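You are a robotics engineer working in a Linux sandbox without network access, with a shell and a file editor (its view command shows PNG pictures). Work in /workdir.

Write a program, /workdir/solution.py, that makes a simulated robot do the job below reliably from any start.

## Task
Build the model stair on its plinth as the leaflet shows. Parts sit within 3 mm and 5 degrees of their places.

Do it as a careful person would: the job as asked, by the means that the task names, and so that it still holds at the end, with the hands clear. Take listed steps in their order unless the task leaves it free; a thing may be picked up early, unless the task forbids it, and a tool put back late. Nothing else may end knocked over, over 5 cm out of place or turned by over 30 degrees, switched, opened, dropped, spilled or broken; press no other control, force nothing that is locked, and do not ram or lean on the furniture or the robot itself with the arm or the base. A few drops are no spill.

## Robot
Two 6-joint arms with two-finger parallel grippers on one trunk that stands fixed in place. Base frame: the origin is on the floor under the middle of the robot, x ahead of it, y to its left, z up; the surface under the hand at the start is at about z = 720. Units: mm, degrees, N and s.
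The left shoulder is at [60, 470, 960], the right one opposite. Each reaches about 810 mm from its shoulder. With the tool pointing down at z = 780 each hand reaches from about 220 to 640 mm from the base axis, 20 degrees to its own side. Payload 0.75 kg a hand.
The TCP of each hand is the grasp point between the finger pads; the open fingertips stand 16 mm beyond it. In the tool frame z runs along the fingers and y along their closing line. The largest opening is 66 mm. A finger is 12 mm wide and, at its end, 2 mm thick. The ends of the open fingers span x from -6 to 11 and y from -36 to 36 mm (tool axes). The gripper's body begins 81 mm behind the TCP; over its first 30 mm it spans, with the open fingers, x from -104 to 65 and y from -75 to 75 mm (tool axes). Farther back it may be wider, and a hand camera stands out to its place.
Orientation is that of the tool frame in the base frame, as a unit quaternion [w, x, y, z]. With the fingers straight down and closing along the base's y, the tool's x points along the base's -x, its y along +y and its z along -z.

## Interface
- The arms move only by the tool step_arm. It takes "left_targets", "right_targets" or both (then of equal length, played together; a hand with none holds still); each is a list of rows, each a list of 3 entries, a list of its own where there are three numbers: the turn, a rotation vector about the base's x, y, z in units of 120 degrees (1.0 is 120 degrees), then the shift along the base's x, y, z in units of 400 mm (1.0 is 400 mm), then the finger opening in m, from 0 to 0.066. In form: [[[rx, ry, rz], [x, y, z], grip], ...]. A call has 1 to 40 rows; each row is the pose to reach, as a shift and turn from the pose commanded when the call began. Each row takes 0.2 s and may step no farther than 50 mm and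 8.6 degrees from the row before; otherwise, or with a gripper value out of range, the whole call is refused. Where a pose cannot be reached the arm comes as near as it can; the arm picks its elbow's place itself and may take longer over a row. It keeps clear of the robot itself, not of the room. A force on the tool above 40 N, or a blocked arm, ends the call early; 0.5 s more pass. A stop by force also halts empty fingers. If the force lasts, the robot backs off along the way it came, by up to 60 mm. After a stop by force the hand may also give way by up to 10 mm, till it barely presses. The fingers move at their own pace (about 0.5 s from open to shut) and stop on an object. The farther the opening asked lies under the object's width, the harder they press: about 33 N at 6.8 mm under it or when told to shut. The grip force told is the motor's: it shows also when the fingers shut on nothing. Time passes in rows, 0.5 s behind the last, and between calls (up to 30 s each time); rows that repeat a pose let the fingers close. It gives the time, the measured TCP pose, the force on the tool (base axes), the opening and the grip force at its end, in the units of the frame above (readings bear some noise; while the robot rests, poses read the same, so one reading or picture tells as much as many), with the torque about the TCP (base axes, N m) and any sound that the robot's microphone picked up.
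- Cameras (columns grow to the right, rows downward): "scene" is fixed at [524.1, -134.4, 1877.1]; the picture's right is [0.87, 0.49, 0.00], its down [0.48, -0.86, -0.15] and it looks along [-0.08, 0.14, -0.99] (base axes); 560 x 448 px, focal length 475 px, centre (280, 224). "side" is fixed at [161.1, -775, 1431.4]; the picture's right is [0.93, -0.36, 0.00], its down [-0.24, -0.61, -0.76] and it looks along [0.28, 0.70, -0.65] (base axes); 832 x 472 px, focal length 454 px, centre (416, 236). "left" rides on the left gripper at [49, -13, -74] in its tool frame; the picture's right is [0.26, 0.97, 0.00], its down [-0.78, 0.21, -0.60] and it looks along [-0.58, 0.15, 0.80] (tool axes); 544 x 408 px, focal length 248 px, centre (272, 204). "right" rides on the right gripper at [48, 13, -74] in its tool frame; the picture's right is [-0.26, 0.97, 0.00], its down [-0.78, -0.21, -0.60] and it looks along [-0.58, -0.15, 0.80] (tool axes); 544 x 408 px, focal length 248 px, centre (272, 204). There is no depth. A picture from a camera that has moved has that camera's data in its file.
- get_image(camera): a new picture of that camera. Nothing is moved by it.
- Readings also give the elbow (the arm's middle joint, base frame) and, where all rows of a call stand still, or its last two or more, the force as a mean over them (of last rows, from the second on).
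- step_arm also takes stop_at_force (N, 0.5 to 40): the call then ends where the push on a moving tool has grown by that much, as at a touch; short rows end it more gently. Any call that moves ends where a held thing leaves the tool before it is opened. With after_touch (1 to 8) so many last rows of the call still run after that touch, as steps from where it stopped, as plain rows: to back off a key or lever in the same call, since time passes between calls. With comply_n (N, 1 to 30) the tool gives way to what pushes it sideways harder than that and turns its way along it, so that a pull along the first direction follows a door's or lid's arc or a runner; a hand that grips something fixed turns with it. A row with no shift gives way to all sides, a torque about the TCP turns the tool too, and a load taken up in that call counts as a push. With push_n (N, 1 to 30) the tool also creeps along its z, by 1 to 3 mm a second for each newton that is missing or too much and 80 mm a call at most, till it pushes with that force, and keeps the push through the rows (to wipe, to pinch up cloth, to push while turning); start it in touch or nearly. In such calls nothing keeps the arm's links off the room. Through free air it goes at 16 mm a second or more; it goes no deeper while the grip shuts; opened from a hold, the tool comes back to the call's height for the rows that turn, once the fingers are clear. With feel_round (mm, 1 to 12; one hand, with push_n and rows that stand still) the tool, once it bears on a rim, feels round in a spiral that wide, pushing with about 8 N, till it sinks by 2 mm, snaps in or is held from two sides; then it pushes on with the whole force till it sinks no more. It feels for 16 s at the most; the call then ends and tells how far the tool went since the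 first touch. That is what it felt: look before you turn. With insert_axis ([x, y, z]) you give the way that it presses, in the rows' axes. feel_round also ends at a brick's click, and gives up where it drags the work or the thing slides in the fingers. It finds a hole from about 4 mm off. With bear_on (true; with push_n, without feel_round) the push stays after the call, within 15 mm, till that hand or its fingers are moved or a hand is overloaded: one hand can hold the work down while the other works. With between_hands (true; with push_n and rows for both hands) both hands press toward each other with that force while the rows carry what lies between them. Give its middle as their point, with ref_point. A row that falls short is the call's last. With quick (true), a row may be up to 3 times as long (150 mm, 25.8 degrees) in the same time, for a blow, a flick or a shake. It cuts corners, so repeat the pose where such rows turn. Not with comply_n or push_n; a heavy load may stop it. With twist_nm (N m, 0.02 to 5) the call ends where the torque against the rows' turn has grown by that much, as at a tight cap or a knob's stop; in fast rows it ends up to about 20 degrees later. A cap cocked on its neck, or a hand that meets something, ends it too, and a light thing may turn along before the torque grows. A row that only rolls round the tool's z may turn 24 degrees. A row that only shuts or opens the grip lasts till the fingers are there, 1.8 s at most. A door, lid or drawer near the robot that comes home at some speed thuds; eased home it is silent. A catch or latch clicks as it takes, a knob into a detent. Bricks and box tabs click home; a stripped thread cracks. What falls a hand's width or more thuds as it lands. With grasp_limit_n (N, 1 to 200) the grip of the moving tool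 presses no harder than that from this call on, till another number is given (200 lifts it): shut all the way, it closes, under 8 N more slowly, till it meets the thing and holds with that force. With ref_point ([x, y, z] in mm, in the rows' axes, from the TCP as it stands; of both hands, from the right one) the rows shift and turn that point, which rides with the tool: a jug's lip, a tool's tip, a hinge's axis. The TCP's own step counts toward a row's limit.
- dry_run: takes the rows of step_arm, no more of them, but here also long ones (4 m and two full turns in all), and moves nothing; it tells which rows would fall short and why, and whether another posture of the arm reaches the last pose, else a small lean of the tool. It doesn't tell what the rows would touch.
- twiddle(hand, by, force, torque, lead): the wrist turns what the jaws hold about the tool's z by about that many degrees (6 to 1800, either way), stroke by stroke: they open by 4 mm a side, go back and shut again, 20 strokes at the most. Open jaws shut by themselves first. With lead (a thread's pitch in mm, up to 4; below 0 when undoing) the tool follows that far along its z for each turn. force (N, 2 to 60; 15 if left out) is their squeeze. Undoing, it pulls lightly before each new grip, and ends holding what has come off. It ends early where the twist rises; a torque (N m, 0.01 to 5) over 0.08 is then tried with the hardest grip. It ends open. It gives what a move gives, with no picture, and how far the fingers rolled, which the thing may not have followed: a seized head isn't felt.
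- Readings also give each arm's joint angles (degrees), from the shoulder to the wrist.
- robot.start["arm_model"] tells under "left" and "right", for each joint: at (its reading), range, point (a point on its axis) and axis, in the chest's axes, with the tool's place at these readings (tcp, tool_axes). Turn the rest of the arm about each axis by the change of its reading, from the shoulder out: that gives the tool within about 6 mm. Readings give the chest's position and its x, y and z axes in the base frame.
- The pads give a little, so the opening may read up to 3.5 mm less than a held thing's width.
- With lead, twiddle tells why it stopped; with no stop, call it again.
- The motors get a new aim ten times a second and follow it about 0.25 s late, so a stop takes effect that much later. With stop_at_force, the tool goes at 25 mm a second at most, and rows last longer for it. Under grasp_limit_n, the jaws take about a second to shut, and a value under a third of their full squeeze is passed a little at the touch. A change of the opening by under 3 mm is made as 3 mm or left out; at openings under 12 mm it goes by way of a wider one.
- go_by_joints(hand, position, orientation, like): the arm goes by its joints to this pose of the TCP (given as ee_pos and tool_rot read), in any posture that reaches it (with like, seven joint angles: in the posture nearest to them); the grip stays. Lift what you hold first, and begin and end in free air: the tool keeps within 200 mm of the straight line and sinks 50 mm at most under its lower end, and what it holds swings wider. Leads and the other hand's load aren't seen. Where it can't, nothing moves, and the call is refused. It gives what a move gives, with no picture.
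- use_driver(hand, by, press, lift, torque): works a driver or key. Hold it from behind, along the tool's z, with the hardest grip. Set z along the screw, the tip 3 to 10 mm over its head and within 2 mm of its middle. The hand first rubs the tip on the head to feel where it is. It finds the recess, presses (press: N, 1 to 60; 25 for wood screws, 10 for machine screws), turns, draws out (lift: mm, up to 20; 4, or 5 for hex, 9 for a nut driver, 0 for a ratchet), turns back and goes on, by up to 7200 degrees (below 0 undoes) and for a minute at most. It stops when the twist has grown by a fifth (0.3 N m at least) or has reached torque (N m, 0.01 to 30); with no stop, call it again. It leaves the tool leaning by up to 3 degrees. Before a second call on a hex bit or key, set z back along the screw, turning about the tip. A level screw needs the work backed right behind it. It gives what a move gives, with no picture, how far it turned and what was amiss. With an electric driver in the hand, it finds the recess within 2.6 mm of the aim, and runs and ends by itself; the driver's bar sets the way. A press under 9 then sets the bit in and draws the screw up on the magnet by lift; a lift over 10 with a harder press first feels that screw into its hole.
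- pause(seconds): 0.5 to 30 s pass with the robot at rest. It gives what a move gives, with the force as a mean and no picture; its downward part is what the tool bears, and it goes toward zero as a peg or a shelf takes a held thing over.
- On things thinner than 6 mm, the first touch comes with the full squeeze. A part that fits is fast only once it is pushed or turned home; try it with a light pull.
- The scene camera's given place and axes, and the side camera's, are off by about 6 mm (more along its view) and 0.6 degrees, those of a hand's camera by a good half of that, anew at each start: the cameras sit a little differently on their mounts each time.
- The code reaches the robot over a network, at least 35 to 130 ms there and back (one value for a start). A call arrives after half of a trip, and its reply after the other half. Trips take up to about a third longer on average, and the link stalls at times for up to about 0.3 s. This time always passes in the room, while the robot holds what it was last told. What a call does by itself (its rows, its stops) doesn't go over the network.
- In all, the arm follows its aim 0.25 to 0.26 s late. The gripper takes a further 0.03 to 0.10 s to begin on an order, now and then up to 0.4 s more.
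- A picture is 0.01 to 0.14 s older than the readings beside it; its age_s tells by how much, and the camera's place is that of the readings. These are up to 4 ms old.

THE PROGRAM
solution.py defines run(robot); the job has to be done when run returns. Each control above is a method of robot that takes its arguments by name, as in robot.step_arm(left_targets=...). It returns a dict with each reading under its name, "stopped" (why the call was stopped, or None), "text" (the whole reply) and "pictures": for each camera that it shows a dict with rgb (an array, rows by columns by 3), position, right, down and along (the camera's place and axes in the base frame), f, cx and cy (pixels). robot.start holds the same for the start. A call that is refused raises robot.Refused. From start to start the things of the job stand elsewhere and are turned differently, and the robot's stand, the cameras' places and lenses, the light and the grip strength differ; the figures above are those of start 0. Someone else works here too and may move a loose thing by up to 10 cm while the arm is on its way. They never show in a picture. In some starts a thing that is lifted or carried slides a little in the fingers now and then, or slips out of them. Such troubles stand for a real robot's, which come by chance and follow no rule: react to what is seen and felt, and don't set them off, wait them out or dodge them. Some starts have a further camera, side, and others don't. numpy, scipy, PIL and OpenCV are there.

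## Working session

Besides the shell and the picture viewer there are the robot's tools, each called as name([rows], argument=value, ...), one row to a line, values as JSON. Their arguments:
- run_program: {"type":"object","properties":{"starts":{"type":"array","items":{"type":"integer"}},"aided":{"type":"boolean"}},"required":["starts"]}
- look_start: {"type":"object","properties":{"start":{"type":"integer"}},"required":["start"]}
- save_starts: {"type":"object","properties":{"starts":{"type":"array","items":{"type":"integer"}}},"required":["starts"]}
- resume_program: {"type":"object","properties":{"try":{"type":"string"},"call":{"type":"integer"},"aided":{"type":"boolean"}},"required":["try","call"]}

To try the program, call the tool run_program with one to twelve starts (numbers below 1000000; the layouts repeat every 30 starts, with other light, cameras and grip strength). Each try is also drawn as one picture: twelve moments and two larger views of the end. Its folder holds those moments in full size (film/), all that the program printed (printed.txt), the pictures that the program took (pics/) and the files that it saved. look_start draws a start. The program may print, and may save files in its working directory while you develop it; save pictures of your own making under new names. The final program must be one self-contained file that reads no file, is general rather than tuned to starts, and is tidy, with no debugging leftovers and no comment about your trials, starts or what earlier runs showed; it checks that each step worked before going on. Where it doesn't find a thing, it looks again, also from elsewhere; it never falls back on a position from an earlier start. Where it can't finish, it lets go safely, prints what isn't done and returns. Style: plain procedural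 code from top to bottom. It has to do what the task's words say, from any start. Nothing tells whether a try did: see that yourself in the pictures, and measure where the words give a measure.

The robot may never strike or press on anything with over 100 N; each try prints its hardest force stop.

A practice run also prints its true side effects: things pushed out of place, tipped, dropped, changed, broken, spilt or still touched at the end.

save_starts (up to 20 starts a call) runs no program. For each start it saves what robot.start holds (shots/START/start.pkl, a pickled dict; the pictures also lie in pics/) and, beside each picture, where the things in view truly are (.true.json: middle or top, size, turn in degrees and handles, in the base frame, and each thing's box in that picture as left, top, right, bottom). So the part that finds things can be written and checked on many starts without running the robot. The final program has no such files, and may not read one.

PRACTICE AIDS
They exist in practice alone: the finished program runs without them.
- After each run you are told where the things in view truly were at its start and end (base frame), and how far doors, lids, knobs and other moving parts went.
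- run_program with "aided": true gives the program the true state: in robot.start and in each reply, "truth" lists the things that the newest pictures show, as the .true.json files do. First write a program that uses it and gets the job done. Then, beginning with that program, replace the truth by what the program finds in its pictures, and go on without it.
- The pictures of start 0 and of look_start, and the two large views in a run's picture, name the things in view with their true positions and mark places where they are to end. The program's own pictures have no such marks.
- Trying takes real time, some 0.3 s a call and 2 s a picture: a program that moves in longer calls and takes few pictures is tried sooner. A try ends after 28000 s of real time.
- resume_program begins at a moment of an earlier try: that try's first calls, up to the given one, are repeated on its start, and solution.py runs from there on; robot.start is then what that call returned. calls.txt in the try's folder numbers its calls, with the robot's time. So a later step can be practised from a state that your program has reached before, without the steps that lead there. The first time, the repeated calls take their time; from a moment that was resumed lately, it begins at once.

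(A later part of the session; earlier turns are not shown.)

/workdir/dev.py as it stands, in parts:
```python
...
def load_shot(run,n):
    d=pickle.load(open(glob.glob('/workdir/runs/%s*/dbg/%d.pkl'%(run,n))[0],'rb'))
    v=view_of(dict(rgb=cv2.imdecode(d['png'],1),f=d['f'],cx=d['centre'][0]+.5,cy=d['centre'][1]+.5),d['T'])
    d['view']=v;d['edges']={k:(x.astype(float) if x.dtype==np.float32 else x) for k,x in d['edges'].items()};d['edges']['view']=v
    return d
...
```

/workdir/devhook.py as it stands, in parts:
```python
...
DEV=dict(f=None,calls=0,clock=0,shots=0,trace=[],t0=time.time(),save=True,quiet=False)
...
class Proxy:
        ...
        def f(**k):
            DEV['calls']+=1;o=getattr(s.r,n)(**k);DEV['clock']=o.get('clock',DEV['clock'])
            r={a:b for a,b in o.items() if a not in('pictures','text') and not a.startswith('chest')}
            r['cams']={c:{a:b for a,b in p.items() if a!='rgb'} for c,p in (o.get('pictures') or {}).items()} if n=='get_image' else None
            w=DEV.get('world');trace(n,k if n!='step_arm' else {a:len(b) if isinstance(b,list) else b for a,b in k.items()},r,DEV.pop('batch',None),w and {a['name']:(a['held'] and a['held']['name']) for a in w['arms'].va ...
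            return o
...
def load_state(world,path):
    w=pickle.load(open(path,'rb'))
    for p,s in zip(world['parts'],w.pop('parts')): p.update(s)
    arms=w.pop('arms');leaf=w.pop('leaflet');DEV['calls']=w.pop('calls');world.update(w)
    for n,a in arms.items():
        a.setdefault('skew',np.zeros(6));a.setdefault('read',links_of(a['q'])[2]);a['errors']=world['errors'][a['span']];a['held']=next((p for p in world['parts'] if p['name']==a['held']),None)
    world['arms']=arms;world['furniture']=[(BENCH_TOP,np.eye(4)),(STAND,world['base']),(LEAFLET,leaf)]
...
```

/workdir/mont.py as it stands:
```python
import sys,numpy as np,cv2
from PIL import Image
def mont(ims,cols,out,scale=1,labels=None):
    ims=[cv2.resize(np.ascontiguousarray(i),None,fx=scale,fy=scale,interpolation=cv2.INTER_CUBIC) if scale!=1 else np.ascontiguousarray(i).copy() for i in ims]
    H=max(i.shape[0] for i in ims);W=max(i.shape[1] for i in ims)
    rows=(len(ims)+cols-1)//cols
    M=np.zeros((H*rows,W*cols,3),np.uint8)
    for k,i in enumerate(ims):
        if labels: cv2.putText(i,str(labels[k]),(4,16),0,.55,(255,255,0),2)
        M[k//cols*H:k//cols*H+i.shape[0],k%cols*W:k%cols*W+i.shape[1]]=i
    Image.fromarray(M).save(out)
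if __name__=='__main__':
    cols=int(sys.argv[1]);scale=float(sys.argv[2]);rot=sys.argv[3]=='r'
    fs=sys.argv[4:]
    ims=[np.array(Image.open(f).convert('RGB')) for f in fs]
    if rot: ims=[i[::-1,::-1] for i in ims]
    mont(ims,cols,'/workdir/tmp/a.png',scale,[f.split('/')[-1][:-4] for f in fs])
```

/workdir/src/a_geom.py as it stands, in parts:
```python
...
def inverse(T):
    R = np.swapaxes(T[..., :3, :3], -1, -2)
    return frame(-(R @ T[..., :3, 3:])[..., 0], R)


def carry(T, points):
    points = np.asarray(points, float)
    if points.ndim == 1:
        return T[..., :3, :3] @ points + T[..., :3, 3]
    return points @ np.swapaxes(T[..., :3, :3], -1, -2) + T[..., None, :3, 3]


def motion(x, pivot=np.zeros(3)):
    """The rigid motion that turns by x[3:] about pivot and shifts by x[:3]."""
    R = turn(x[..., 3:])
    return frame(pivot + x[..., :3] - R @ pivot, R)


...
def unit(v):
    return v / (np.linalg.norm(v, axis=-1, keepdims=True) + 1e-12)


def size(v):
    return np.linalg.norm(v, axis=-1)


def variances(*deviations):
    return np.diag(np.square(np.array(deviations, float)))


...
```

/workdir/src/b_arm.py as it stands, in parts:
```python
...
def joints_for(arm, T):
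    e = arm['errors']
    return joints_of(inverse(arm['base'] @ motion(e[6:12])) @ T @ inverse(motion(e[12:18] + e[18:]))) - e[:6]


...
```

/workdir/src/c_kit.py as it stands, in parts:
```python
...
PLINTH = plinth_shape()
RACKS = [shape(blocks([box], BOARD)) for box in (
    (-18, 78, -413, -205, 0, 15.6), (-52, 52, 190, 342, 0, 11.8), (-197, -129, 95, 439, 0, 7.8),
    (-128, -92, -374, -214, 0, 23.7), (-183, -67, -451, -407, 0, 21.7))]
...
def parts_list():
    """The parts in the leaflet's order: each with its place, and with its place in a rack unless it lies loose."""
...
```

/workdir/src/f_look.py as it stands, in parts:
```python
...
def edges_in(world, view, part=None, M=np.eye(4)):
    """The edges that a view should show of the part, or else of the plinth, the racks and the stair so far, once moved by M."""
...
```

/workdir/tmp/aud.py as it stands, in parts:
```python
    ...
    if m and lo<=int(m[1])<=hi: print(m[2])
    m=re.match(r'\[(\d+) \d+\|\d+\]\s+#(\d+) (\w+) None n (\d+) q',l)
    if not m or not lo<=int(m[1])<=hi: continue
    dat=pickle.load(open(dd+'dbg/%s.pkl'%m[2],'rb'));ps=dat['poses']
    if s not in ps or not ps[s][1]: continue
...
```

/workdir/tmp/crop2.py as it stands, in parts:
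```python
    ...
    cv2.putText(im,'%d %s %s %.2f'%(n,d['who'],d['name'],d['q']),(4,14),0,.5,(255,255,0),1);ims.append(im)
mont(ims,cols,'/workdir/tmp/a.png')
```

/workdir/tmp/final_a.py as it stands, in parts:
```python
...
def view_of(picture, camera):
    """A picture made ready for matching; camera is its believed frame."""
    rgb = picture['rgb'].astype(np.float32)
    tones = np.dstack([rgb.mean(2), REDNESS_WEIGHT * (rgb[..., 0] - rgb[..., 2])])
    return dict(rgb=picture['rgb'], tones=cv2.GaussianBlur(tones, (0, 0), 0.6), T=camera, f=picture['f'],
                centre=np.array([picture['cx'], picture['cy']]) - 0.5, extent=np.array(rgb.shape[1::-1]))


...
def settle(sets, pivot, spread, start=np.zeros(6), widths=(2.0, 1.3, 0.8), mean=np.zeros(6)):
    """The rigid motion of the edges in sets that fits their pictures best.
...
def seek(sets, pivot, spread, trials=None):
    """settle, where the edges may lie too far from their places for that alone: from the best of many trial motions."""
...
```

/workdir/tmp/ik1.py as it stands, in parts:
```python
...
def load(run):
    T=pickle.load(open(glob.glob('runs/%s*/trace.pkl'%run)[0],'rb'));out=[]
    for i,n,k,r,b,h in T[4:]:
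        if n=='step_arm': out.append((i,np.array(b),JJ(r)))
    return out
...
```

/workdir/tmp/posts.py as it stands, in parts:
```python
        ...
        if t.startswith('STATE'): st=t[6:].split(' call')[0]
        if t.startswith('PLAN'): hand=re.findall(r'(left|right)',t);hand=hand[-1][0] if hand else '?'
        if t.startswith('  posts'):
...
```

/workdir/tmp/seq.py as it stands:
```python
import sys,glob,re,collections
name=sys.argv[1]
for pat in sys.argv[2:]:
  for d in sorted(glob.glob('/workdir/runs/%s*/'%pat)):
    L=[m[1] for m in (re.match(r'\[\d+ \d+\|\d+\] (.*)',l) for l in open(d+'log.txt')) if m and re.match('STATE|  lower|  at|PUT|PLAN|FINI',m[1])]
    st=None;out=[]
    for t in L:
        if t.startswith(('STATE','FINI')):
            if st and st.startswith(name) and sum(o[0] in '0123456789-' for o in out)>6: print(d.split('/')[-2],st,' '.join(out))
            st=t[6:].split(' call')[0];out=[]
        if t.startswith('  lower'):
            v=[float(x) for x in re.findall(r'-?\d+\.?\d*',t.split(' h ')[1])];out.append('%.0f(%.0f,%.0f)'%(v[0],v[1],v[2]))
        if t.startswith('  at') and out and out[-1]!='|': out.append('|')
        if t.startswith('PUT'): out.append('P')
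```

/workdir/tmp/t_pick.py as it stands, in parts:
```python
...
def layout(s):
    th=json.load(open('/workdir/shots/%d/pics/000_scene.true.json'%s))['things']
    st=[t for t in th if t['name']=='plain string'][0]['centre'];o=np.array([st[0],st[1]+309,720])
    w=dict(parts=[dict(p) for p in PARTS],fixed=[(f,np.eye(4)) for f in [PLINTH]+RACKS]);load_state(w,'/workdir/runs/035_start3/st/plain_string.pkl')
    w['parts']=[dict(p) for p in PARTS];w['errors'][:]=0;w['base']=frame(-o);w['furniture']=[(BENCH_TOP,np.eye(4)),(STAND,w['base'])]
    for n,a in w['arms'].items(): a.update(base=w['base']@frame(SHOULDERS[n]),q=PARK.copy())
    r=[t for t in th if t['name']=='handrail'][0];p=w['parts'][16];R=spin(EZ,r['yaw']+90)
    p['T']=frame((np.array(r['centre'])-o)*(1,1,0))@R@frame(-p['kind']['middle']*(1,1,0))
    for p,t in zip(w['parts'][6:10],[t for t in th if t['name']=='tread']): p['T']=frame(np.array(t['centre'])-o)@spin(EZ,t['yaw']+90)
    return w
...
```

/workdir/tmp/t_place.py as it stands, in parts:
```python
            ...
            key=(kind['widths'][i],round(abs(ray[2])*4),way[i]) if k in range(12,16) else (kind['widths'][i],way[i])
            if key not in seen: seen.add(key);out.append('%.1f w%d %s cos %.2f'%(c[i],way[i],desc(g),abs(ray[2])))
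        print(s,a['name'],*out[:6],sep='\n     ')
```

```bash
cd /workdir; for n in "tread 1" "tread 2" "tread 3" "plain" "bored" "tall" "short" "spindle" "handrail"; do python3 tmp/seq.py "$n" 033 034 035 036; done | sed 's/-0,/0,/g; s/,-0)/,0)/g; s/_start/_/' | cut -c1-330
```

```text
033_1 tread 1 12(2,1) 7(2,1) 7(3,1) 7(3,1) 7(3,1) 7(4,0) | 14(4,8) 15(6,8) 14(6,8) 15(5,8) | 12(1,1) 7(2,2) 7(3,1) 6(3,1) 7(3,1) 7(3,1) | 12(0,3) 12(2,2) 7(2,2) 6(3,1) 6(3,1) 6(3,1) 7(3,1) | 12(2,3) 12(3,3) 11(0,0) 2(0,1) P
034_5 tread 1 14(-2,2) | 13(-3,2) | 13(-2,2) | 11(-2,2) | 15(1,0) 10(2,1) 5(1,0) 1(0,-1) P
035_2 tread 1 10(0,0) 7(2,1) 21(0,1) 12(0,0) 7(1,1) 7(1,1) 7(1,0) 7(2,0) 6(1,0) | 14(0,-1) 9(2,0) 6(1,0) 5(2,0) 5(2,0) 4(2,0) 3(2,0) P
036_63 tread 1 10(-1,0) 5(-2,1) 5(0,0) 5(0,0) 6(0,0) 5(0,0) P P P | 12(-2,0) 7(-2,0) 6(-1,0) 6(-1,0) 6(0,0) 7(0,0) | 13(-1,1) 6(-1,0) 1(1,0) P
033_6 tread 3 8(-4,2) 9(-5,2) 7(-5,2) 7(-5,2) | 12(-4,2) 14(-4,2) 16(-4,2) 15(-5,2) | 13(-4,2) 10(-5,2) 10(-4,2) 7(-3,2) 8(-4,2) 24(-5,2) | 11(-4,2) 7(-3,2) 18(-4,2) | 14(-3,0) 8(-3,-1) 7(-1,-1) 1(-2,-1) P
036_24 plain string 11(3,1) 11(3,1) 11(3,0) 11(4,2) | 9(0,1) 10(1,2) | 7(0,1) 1(0,0) P
034_11 bored string 14(1,0) 10(2,0) 10(3,1) 10(4,1) 10(4,1) 10(4,1) | 9(0,1) 9(0,1) 9(0,1) 9(0,1) | 10(2,0) 10(4,1) 10(4,1) 10(5,1) 10(5,1) | 14(-2,-1) 8(-1,0) 8(0,0) 2(-1,0) P
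034_0 tall post 17(0,0) 18(1,0) 17(1,0) 18(1,-1) 18(1,-1) | 18(1,0) 18(1,0) 18(1,-1) 18(2,-1) | 19(1,0) 19(1,0) 19(2,-1) 19(2,-1) | 19(0,0) 20(1,0) 20(1,-1) 20(1,-1) | 36(1,2) 36(0,3) 36(-1,2) 36(0,2) | 36(0,2) 36(0,3) 36(0,2) 36(0,1) | 36(0,1) 36(-1,2) 36(-1,2) 36(-2,4) | 36(-3,6) 36(-3,6) 35(-3,6) 35(-3,8) | 9(1,0) 2(1,0) P
035_12 tall post 16(-1,1) 16(0,1) 15(0,1) 16(0,1) 16(0,1) | 17(1,0) 8(0,-1) 0(0,0) P
035_8 tall post 16(-1,1) 16(-1,1) 16(1,0) 16(1,0) | 16(-1,0) 16(2,1) 16(2,1) 15(2,0) 16(1,0) | 16(0,0) 16(1,0) 16(1,0) 16(2,1) | 16(0,1) 16(1,1) 16(2,1) 16(2,1) 16(1,3) | 15(-1,0) 15(1,1) 15(1,1) 15(1,1) 14(2,2) | 15(0,1) 15(0,1) 15(1,1) 15(1,1) | 15(1,1) 15(1,1) 15(2,1) 15(1,1) | 15(-1,4) 15(-1,5) 15(-1,5) 15(0,4) 15(0,4) | 16(
036_26 short post 15(3,0) 15(4,-1) 15(4,-1) 15(2,-1) 15(3,0) | 10(1,0) 3(1,0) 0(1,0) P
033_1 spindle 2 21(0,1) 21(0,0) 21(1,1) 21(1,1) | 21(0,0) 21(0,0) 20(1,1) 21(1,2) 21(0,2) | 21(-1,0) 10(0,0) 2(-1,-1) P
034_14 spindle 1 21(2,-3) 21(2,-3) 21(3,-4) 21(4,-4) | 20(4,-2) 13(0,-1) 13(3,-2) 14(5,-2) 7(1,-1) 4(4,-2) 4(4,-2) 3(4,-2) 3(3,-2) P
036_24 spindle 1 23(6,-1) 23(6,-2) 23(4,-1) 23(4,-2) | 23(1,0) 25(-2,-3) 25(-2,-3) 26(-2,-2) | 26(-2,-3) 29(-2,-3) 26(3,-2) 26(5,-2) | 29(-2,-3) 27(2,-2) 27(3,-2) 26(4,-2) | 26(2,-1) 26(1,-1) 26(1,0) 18(1,-1) 10(1,-1) 1(1,0) P P P | 15(0,1) 6(0,1) 1(0,0) P P P | 14(-1,0) 11(0,-1) 5(0,-1) 2(0,-1) P
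036_24 spindle 2 21(2,-1) 21(4,-1) 21(5,-2) 22(4,-2) 21(4,-2) | 14(-1,0) 6(1,0) 2(0,-1) P
036_26 spindle 1 20(2,0) 20(2,-2) 20(2,-1) 20(2,-2) 20(2,-1) | 14(0,0) 7(0,0) 1(0,1) P
033_1 handrail 37(1,2) 30(1,2) 23(1,2) 15(1,1) 9(0,1) 3(0,1) 1(0,1) P
034_0 handrail 39(1,0) 35(2,-1) 28(2,-1) 19(1,-1) 12(1,-1) 6(1,-1) 1(1,-1) P
034_14 handrail 35(0,0) 31(0,0) 29(-1,1) 28(-1,1) 27(-3,3) 23(-3,4) 19(-5,4) 15(-5,6) 15(-5,7) 12(-5,7) 5(-5,6) 1(-6,5) P P P | 35(1,1) 31(0,1) 29(2,3) 22(2,4) 20(3,4) 18(2,3) 17(3,3) 17(3,3) | 41(0,0) 33(0,0) 32(1,1) 31(1,1) 26(0,2) 21(4,5) 18(4,5) 14(3,5) 10(4,5) 5(4,6) 3(4,6) 2(3,6) P
034_5 handrail 34(0,-1) 33(-1,0) 26(-3,4) 25(-2,5) 27(-4,4) 28(-3,4) 28(-3,3) | 39(0,-1) 28(-3,0) 19(-3,2) 13(-3,3) 8(-2,3) -1(-3,2) P P P | 35(0,2) 26(-1,2) 22(1,1) 22(1,3) 23(2,5) 22(2,4) 20(3,2) | 35(1,2) 28(1,2) 23(1,1) 23(2,3) 23(2,2) 23(2,3) 24(2,4) | 35(-1,3) 27(0,3) 30(2,3) 27(1,3) 27(1,4) 28(6,7) | 38(5,8) 30(6,8) 29(8,
034_7 handrail 36(-2,0) 34(-1,1) 31(0,1) 22(0,0) 16(0,0) 10(0,1) 0(-1,1) P
035_12 handrail 40(-1,0) 34(1,0) 25(1,1) 23(0,0) 20(-1,0) 19(-1,1) 18(-1,1) | 40(0,-3) 31(-1,-3) 24(0,-2) 21(0,-2) 21(0,-2) 20(0,-2) 20(0,-1) | 42(1,-3) |
035_2 handrail 36(-1,1) 29(-1,0) 24(1,-1) 16(0,0) 9(0,0) 3(1,0) -0(1,0) P
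035_8 handrail 25(-1,1) 21(-2,1) 20(0,-1) 19(0,-1) 18(-1,0) 17(-2,0) | 38(-2,-4) 28(-3,-2) 26(-2,-2) 25(-1,-2) 23(0,-2) 22(-1,-1) | 37(-1,-1) 31(0,1) 25(-1,1) 17(-1,0) 10(0,0) 1(-1,0) P
035_9 handrail 42(-1,0) 34(0,0) 26(0,1) 18(-1,1) 14(0,1) 5(0,1) -0(0,0) P P
036_13 handrail 36(0,3) 35(0,1) 35(-1,1) 35(0,2) 35(-1,2) | 37(0,0) 37(0,0) 37(0,1) 36(1,0) 36(1,1) | 35(-1,-1) 39(2,-1) 37(2,0) 37(1,-1) 36(0,-1) | 39(1,0) 36(1,-2) 36(1,-1) 36(1,0) 36(3,0) 36(5,0) | 37(0,1) 28(1,0) 21(-1,0) 11(-1,0) 2(-1,0) P
036_24 handrail 42(0,-1) 34(2,-1) 28(0,-2) 19(2,0) 12(0,0) 6(1,0) 0(2,-1) P
```

```bash
cd /workdir; cat > tmp/own.py <<'E'
import sys;sys.path.insert(0,'/workdir')
from dev import *
import re
ims=[];W=400;H=300
for d in sorted(glob.glob('/workdir/runs/03[456]*/')):
    L=open(d+'log.txt').read().splitlines();st=None;got=False
    for i,l in enumerate(L):
        if 'STATE' in l: st=l.split('STATE ')[1].split(' call')[0];got=False
        if 'PLAN' in l: plan_=l.split('->')[-1].split(' at ')[-1];hand=re.findall('left|right',l)[-1:] 
        if st in sys.argv[1:] and '  at ' in l and not got:
            got=True
            sh=[re.search(r'#(\d+) (\w+) (.*) n (\d+) q (\S+).*sd (.*)',x) for x in L[i-6:i]];sh=[m for m in sh if m and m[2]==hand[0]]
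            m=sh[-1];dd=load_shot(d.split('/')[-2]+'/',int(m[1])) if 0 else None
            dat=pickle.load(open(d+'dbg/%s.pkl'%m[1],'rb'));im=cv2.resize(cv2.imdecode(dat['png'],1),(W,H))
            g=inverse(dat['poses'][st][0])@dat['T'];ray=unit(np.array([0,0,-20])-g[:3,3])
            cv2.putText(im,'%s %s n%s q%s cos%.2f'%(d.split('start')[-1],m[3],m[4],m[5],abs(ray[2])),(4,14),0,.5,(255,255,0),1);ims.append((abs(ray[2]),im))
            print(d.split('/')[-2],st,hand[0],plan_[:45],m[3],m[4],m[5],m[6],'cos %.2f'%abs(ray[2]))
ims.sort(key=lambda a:a[0]);mont([a[1] for a in ims[:8]+ims[-4:]],4,'/workdir/tmp/a.png')
E
python3 tmp/own.py "spindle 1" | cut -c1-170
```

```text
034_start0 spindle 1 left [ 1. -1. 58.] dir [ 0.7 -0.6 -0.5] cl [-1. -1 spindle 1 37 0.58 [0.84 0.24 0.77 0.49 1.25 0.8 ] cos 0.95
034_start11 spindle 1 right [ 0. -0. 36.] dir [ 0.2 -0.4 -0.9] cl [-1. -0 spindle 1 26 0.73 [0.08 0.31 0.58 0.44 0.5  0.8 ] cos 0.99
034_start14 spindle 1 left [-1.  0. 34.] dir [-0.7  0.  -0.7] cl [-0.  1 spindle 1 47 0.66 [0.52 0.26 0.75 0.4  0.82 0.8 ] cos 0.98
034_start4 spindle 1 right [ 0.  0. 77.] dir [ 0.9 -0.  -0.5] cl [ 0. -1 None 209 0.52 [0.14 0.16 0.26 0.11 0.1  0.08] cos 0.96
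034_start5 spindle 1 right [-0. -1. 35.] dir [-0.1 -0.2 -1. ] cl [ 1. -1 spindle 1 73 0.86 [0.47 0.64 0.6  0.69 0.54 0.8 ] cos 0.87
034_start7 spindle 1 right [ 1. -1. 35.] dir [ 0.2 -0.4 -0.9] cl [-1. -0 None 415 0.66 [0.07 0.14 0.15 0.06 0.05 0.04] cos 1.00
035_start10 spindle 1 right [-0.  0. 77.] dir [ 0.8  0.  -0.5] cl [ 0. -1 spindle 1 37 0.48 [0.62 0.46 0.89 0.74 0.91 0.8 ] cos 0.96
035_start12 spindle 1 left [-0. -0. 77.] dir [-0.7 -0.6 -0.5] cl [-1.  1 None 131 0.78 [0.18 0.23 0.43 0.13 0.12 0.09] cos 0.96
035_start2 spindle 1 right [-1.  2. 35.] dir [ 0.2 -0.4 -0.9] cl [-1. -0 spindle 1 25 0.65 [0.11 0.27 0.61 0.44 0.55 0.8 ] cos 1.00
035_start3 spindle 1 left [ 0.  0. 77.] dir [-0.4  0.8 -0.5] cl [ 1.  0 None 109 0.65 [0.21 0.21 0.38 0.12 0.12 0.12] cos 0.96
035_start8 spindle 1 left [-0. -1. 77.] dir [-0.1 -0.9 -0.5] cl [-1.  0 spindle 1 32 0.78 [0.84 0.27 0.95 0.51 1.21 0.8 ] cos 0.95
035_start9 spindle 1 left [ 0. -0. 77.] dir [ 0.7 -0.5 -0.5] cl [-1. -1 spindle 1 31 0.81 [0.75 0.27 0.86 0.47 1.12 0.8 ] cos 0.96
036_start13 spindle 1 right [ 1. -1. 35.] dir [ 0.2 -0.4 -0.9] cl [-1. -0 None 391 0.68 [0.08 0.18 0.21 0.06 0.06 0.05] cos 1.00
036_start24 spindle 1 left [ 0. -0. 75.] dir [ 0.6 -0.5 -0.7] cl [-1. -1 None 218 0.69 [0.13 0.16 0.32 0.11 0.09 0.07] cos 0.99
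036_start26 spindle 1 left [ 0.  0. 77.] dir [ 0.7 -0.6 -0.5] cl [-1. -1 None 260 0.7 [0.12 0.15 0.24 0.09 0.1  0.06] cos 0.96
036_start42 spindle 1 left [-2.  1. 79.] dir [-0.8  0.3 -0.5] cl [0. 1.  spindle 1 32 0.87 [0.74 0.27 0.94 0.46 1.16 0.8 ] cos 0.97
036_start63 spindle 1 left [-1.  0. 78.] dir [-0.9 -0.  -0.5] cl [-0.  1 spindle 1 34 0.89 [0.76 0.24 0.82 0.4  1.12 0.8 ] cos 0.96
```

View /workdir/tmp/a.png

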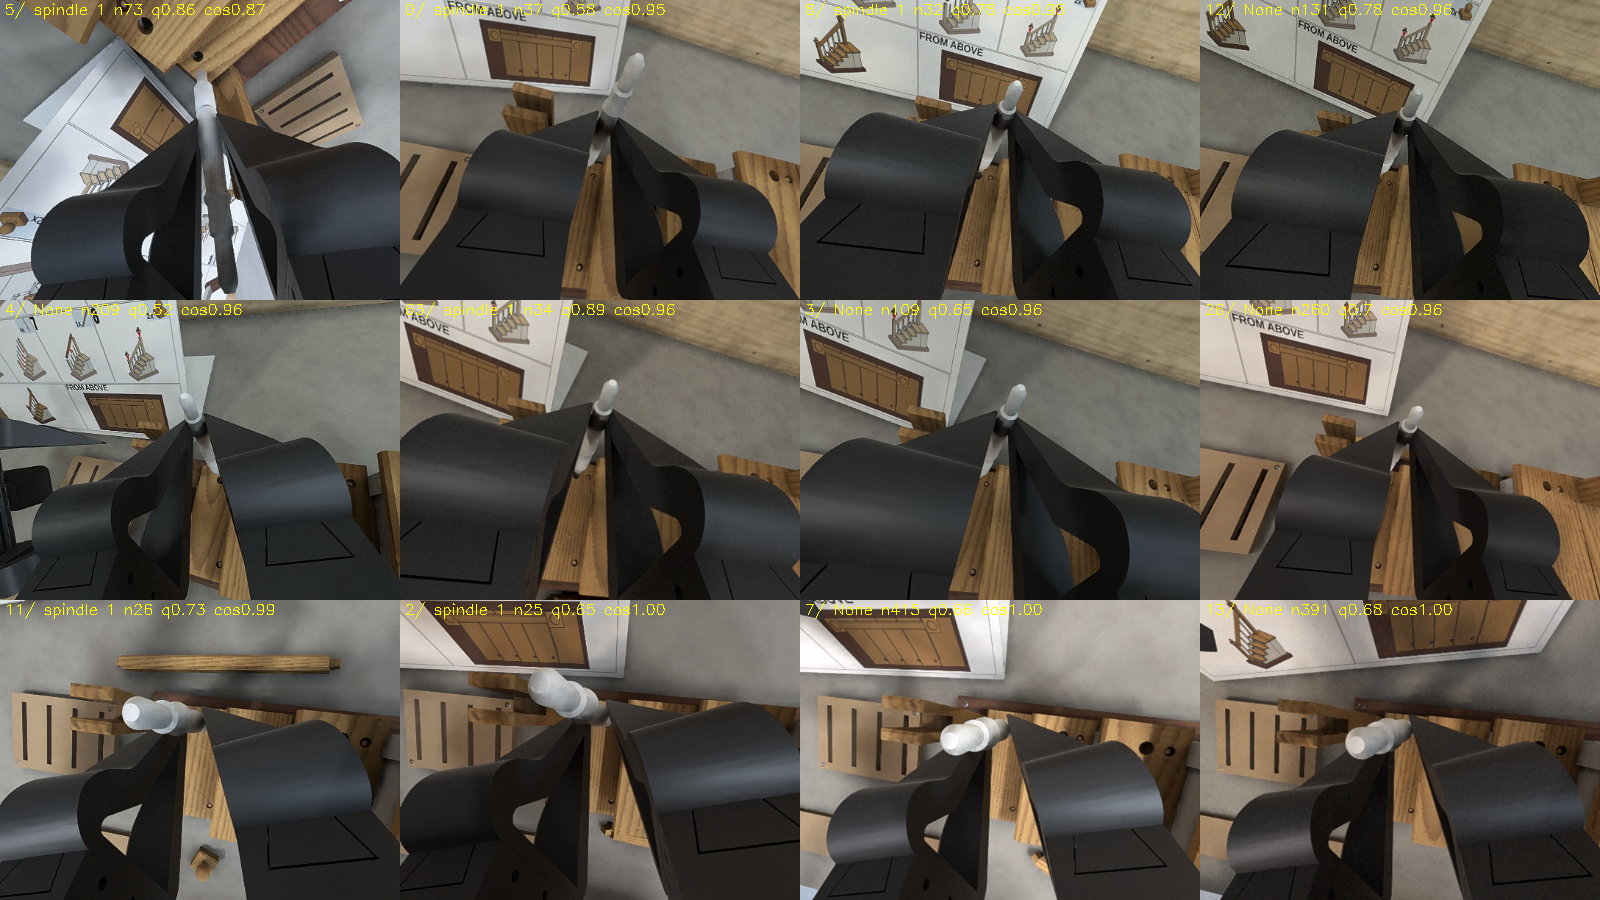

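```bash
cd /workdir; cat > tmp/aud2.py <<'E'
# statistics for an audit of done parts in the views after each release
import sys;sys.path.insert(0,'/workdir')
from dev import *
import re
DEV['quiet']=True
rows=[]
for pat in sys.argv[2:]:
  for dd in sorted(glob.glob('/workdir/runs/%s*/'%pat)):
    run=dd.split('/')[-2];L=open(dd+'log.txt').read().splitlines();st=None
    P=parts_list();world=dict(parts=P,fixed=[(f,np.eye(4)) for f in [PLINTH]+RACKS]);load_state(world,dd+'st/plain_string.pkl')
    for i,l in enumerate(L):
        if 'STATE' in l: st=l.split('STATE ')[1].split(' call')[0]
        if '] PUT' not in l: continue
        c=l.split()[0]
        for x in L[max(0,i-9):i]:
            m=re.match(r'\[(\d+) \d+\|\d+\]\s+#(\d+) (\w+) None',x)
            if not m or x.split()[0]!=c: continue
            dat=pickle.load(open(dd+'dbg/%s.pkl'%m[2],'rb'));ps=dat['poses']
            v=view_of(dict(rgb=cv2.imdecode(dat['png'],1),f=dat['f'],cx=dat['centre'][0]+.5,cy=dat['centre'][1]+.5),inverse(dat['M'])@dat['T'])
            for n,a in world['arms'].items(): a['width']=ps[n][1];a['q']=joints_for(a,ps[n][0]);a['held']=None
            for p in P: p.update(T=ps[p['name']][0] if p['name'] in ps else None,done=p['name'] in ps and ps[p['name']][1],holder=None)
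            v['arm']=world['arms'][m[3]]
            for p in P:
                if not p['done']: continue
                e=edges_in(world,v,p)
                if e['weight'].sum()<15: continue
                piv=e['points'].mean(0);q0=settle([e],piv,variances(.5,.5,.5,.3,.3,.3),widths=(1.3,.8))[2]
                q,off=q0,0
                if q0<.5:
                    xx,_,q=seek([e],piv,variances(2.5,2.5,2.5,2,2,2));off=size(carry(motion(xx,piv),e['points'])-e['points']).max()
                rows.append((run,st,int(m[2]),p['name'],e['weight'].sum(),size(piv-v['T'][:3,3]),q0,q,off))
pickle.dump(rows,open(sys.argv[1],'wb'))
E
(OMP_NUM_THREADS=1 python3 tmp/aud2.py tmp/au1.pkl 034 036_start2 036_start1 & OMP_NUM_THREADS=1 python3 tmp/aud2.py tmp/au2.pkl 035 036_start4 036_start6; wait); python3 - <<'E'
import pickle,collections,numpy as np
R=pickle.load(open('/workdir/tmp/au1.pkl','rb'))+pickle.load(open('/workdir/tmp/au2.pkl','rb'))
K=collections.defaultdict(list)
for r in R: K[r[3].rstrip(' 1234')].append(r)
for k,v in K.items():
    a=np.array([r[4:] for r in v]);print(k,len(a),'q0 pct',np.percentile(a[:,2],[1,5,20,50]).round(2),'w>30:',(a[:,0]>30).sum(),np.percentile(a[a[:,0]>30,2],[1,5,20,50]).round(2) if (a[:,0]>30).any() else '')
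F=collections.defaultdict(list)
for r in R:
    if r[4]>22 and (r[6]<.25 or r[7]>r[6]+.25): F[r[0],r[3]].append('%s#%d w%.0f %.2f>%.2f(%.0f)'%(r[1][0]+r[1][-1],r[2],r[4],r[6],r[7],r[8]))
for k,v in F.items(): print(*k,len(v),' '.join(v[:3]))
E
```

```text
plain string 283 q0 pct [0.33 0.65 0.78 0.85] w>30: 207 [0.5  0.69 0.79 0.85]
bored string 217 q0 pct [0.17 0.58 0.75 0.82] w>30: 201 [0.17 0.62 0.75 0.82]
riser 275 q0 pct [0.09 0.59 0.85 0.95] w>30: 167 [0.13 0.68 0.87 0.95]
tread 1094 q0 pct [0.23 0.48 0.6  0.7 ] w>30: 947 [0.32 0.5  0.6  0.7 ]
short post 182 q0 pct [0.15 0.29 0.55 0.64] w>30: 165 [0.13 0.41 0.56 0.65]
tall post 137 q0 pct [0.08 0.36 0.59 0.69] w>30: 111 [0.17 0.34 0.58 0.67]
spindle 242 q0 pct [0.14 0.33 0.52 0.62] w>30: 82 [0.31 0.4  0.53 0.61]
handrail 50 q0 pct [0.4  0.46 0.53 0.62] w>30: 46 [0.39 0.46 0.53 0.65]
lower cap 5 q0 pct [0.2  0.25 0.43 0.62] w>30: 1 [0.62 0.62 0.62 0.62]
034_start11 riser 3 1 r4#221 w24 0.50>1.11(2)
034_start14 short post 4 hl#714 w53 0.03>0.67(8) hl#715 w46 0.08>0.41(5) hl#718 w74 0.22>0.55(9)
034_start14 tall post 2 hl#714 w32 0.03>0.60(5) hl#785 w70 0.21>0.62(8)
034_start5 short post 2 hl#602 w70 0.24>0.68(6) hl#607 w100 0.16>0.62(7)
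034_start5 tall post 3 hl#602 w49 0.30>0.72(4) hl#605 w55 0.16>0.56(6) hl#607 w104 0.23>0.71(6)
036_start24 tread 1 12 s1#584 w49 0.14>0.22(3) s1#585 w46 0.03>0.51(4) s1#588 w58 0.07>0.12(3)
036_start24 spindle 1 1 s2#697 w26 0.02>0.83(7)
036_start24 short post 1 hl#786 w38 0.40>0.77(2)
036_start24 tall post 1 hl#786 w61 0.27>0.60(3)
036_start26 tread 3 1 hl#646 w38 0.45>0.70(2)
036_start13 tread 3 1 s1#442 w24 0.22>0.34(2)
035_start10 riser 4 1 t2#265 w54 0.39>0.89(1)
035_start2 tread 4 1 s2#454 w26 0.50>0.83(1)
035_start2 lower cap 1 up#582 w24 0.19>0.30(2)
035_start9 riser 3 1 t1#206 w60 0.50>0.81(1)
035_start9 tread 3 1 hl#651 w48 0.46>0.73(2)
036_start63 bored string 4 r3#182 w112 0.17>0.75(6) r4#213 w44 0.15>0.84(6) t1#245 w121 0.14>0.74(8)
036_start63 plain string 3 t1#244 w52 0.49>0.85(3) t1#245 w104 0.24>0.72(8) t1#248 w81 0.29>0.80(5)
036_start63 riser 3 4 t1#244 w34 0.01>0.09(4) t1#245 w48 0.16>0.96(4) t1#293 w30 0.27>1.11(4)
036_start63 riser 4 1 t1#293 w23 0.11>0.11(0)
```

```bash
cd /workdir; cat > tmp/putstat.py <<'E'
import sys;sys.path.insert(0,'/workdir')
from dev import *
import re,collections
P={q['name']:q for q in parts_list()};K=collections.defaultdict(list)
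for pat in sys.argv[1:]:
  for dd in sorted(glob.glob('/workdir/runs/%s*/'%pat)):
    L=[l for l in open(dd+'log.txt') if re.search(r'\] (PUT|STATE|FINI)',l)]
    for l,n in zip(L,L[1:]):
        m=re.search(r'PUT (.*) (\S+) \[(.*)\]',l)
        if m and 'PUT' not in n:
            k=P[m[1]]['kind'];x=np.array(m[3].split(),float);c=k['form']['corners'];mid=k['middle']
            K[m[1].rstrip(' 1234')].append((float(m[2]),size(x[:3]),size(x[3:]),size(carry(motion(x,mid),c)-c).max()))
for k,v in K.items():
    v=np.array(v);print(k.ljust(13),len(v),'match',np.percentile(v[:,0],[0,10,50]).round(2),'shift',np.percentile(v[:,1],[50,90,100]).round(1),'turn',np.percentile(v[:,2],[50,90,100]).round(1),'corner',np.percentile(v[:,3],[50,90,100]).round(1))
E
python3 tmp/putstat.py 034 035 036
```

```text
plain string  18 match [0.76 0.79 0.83] shift [0.4 0.6 0.8] turn [0.2 0.4 0.6] corner [0.7 0.8 1.2]
bored string  17 match [0.78 0.82 0.86] shift [0.3 0.5 0.5] turn [0.1 0.2 0.2] corner [0.5 0.6 0.6]
riser         68 match [0.74 0.86 0.96] shift [0.5 0.7 0.9] turn [0.5 0.9 1.2] corner [0.6 0.9 1.3]
tread         68 match [0.59 0.67 0.72] shift [0.5 0.8 1. ] turn [0.6 1.2 1.5] corner [0.8 1.5 1.6]
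short post    17 match [0.6  0.61 0.67] shift [1.  1.3 1.6] turn [0.2 0.4 0.5] corner [1.1 1.4 1.6]
tall post     17 match [0.57 0.64 0.74] shift [0.6 0.8 0.9] turn [0.4 0.5 0.8] corner [0.8 1.  1.1]
spindle       68 match [0.5  0.58 0.7 ] shift [0.4 0.7 2.1] turn [0.1 0.3 1.2] corner [0.5 0.8 3.4]
handrail      15 match [0.53 0.55 0.68] shift [0.6 1.3 3.8] turn [0.3 1.6 3.5] corner [ 1.1  3.9 11.4]
lower cap     13 match [0.56 0.58 0.65] shift [0.4 0.7 0.7] turn [0.2 0.3 0.7] corner [0.5 0.7 0.8]
upper cap     12 match [0.56 0.57 0.64] shift [0.4 0.6 0.8] turn [0.2 0.4 0.9] corner [0.5 0.6 0.8]
```

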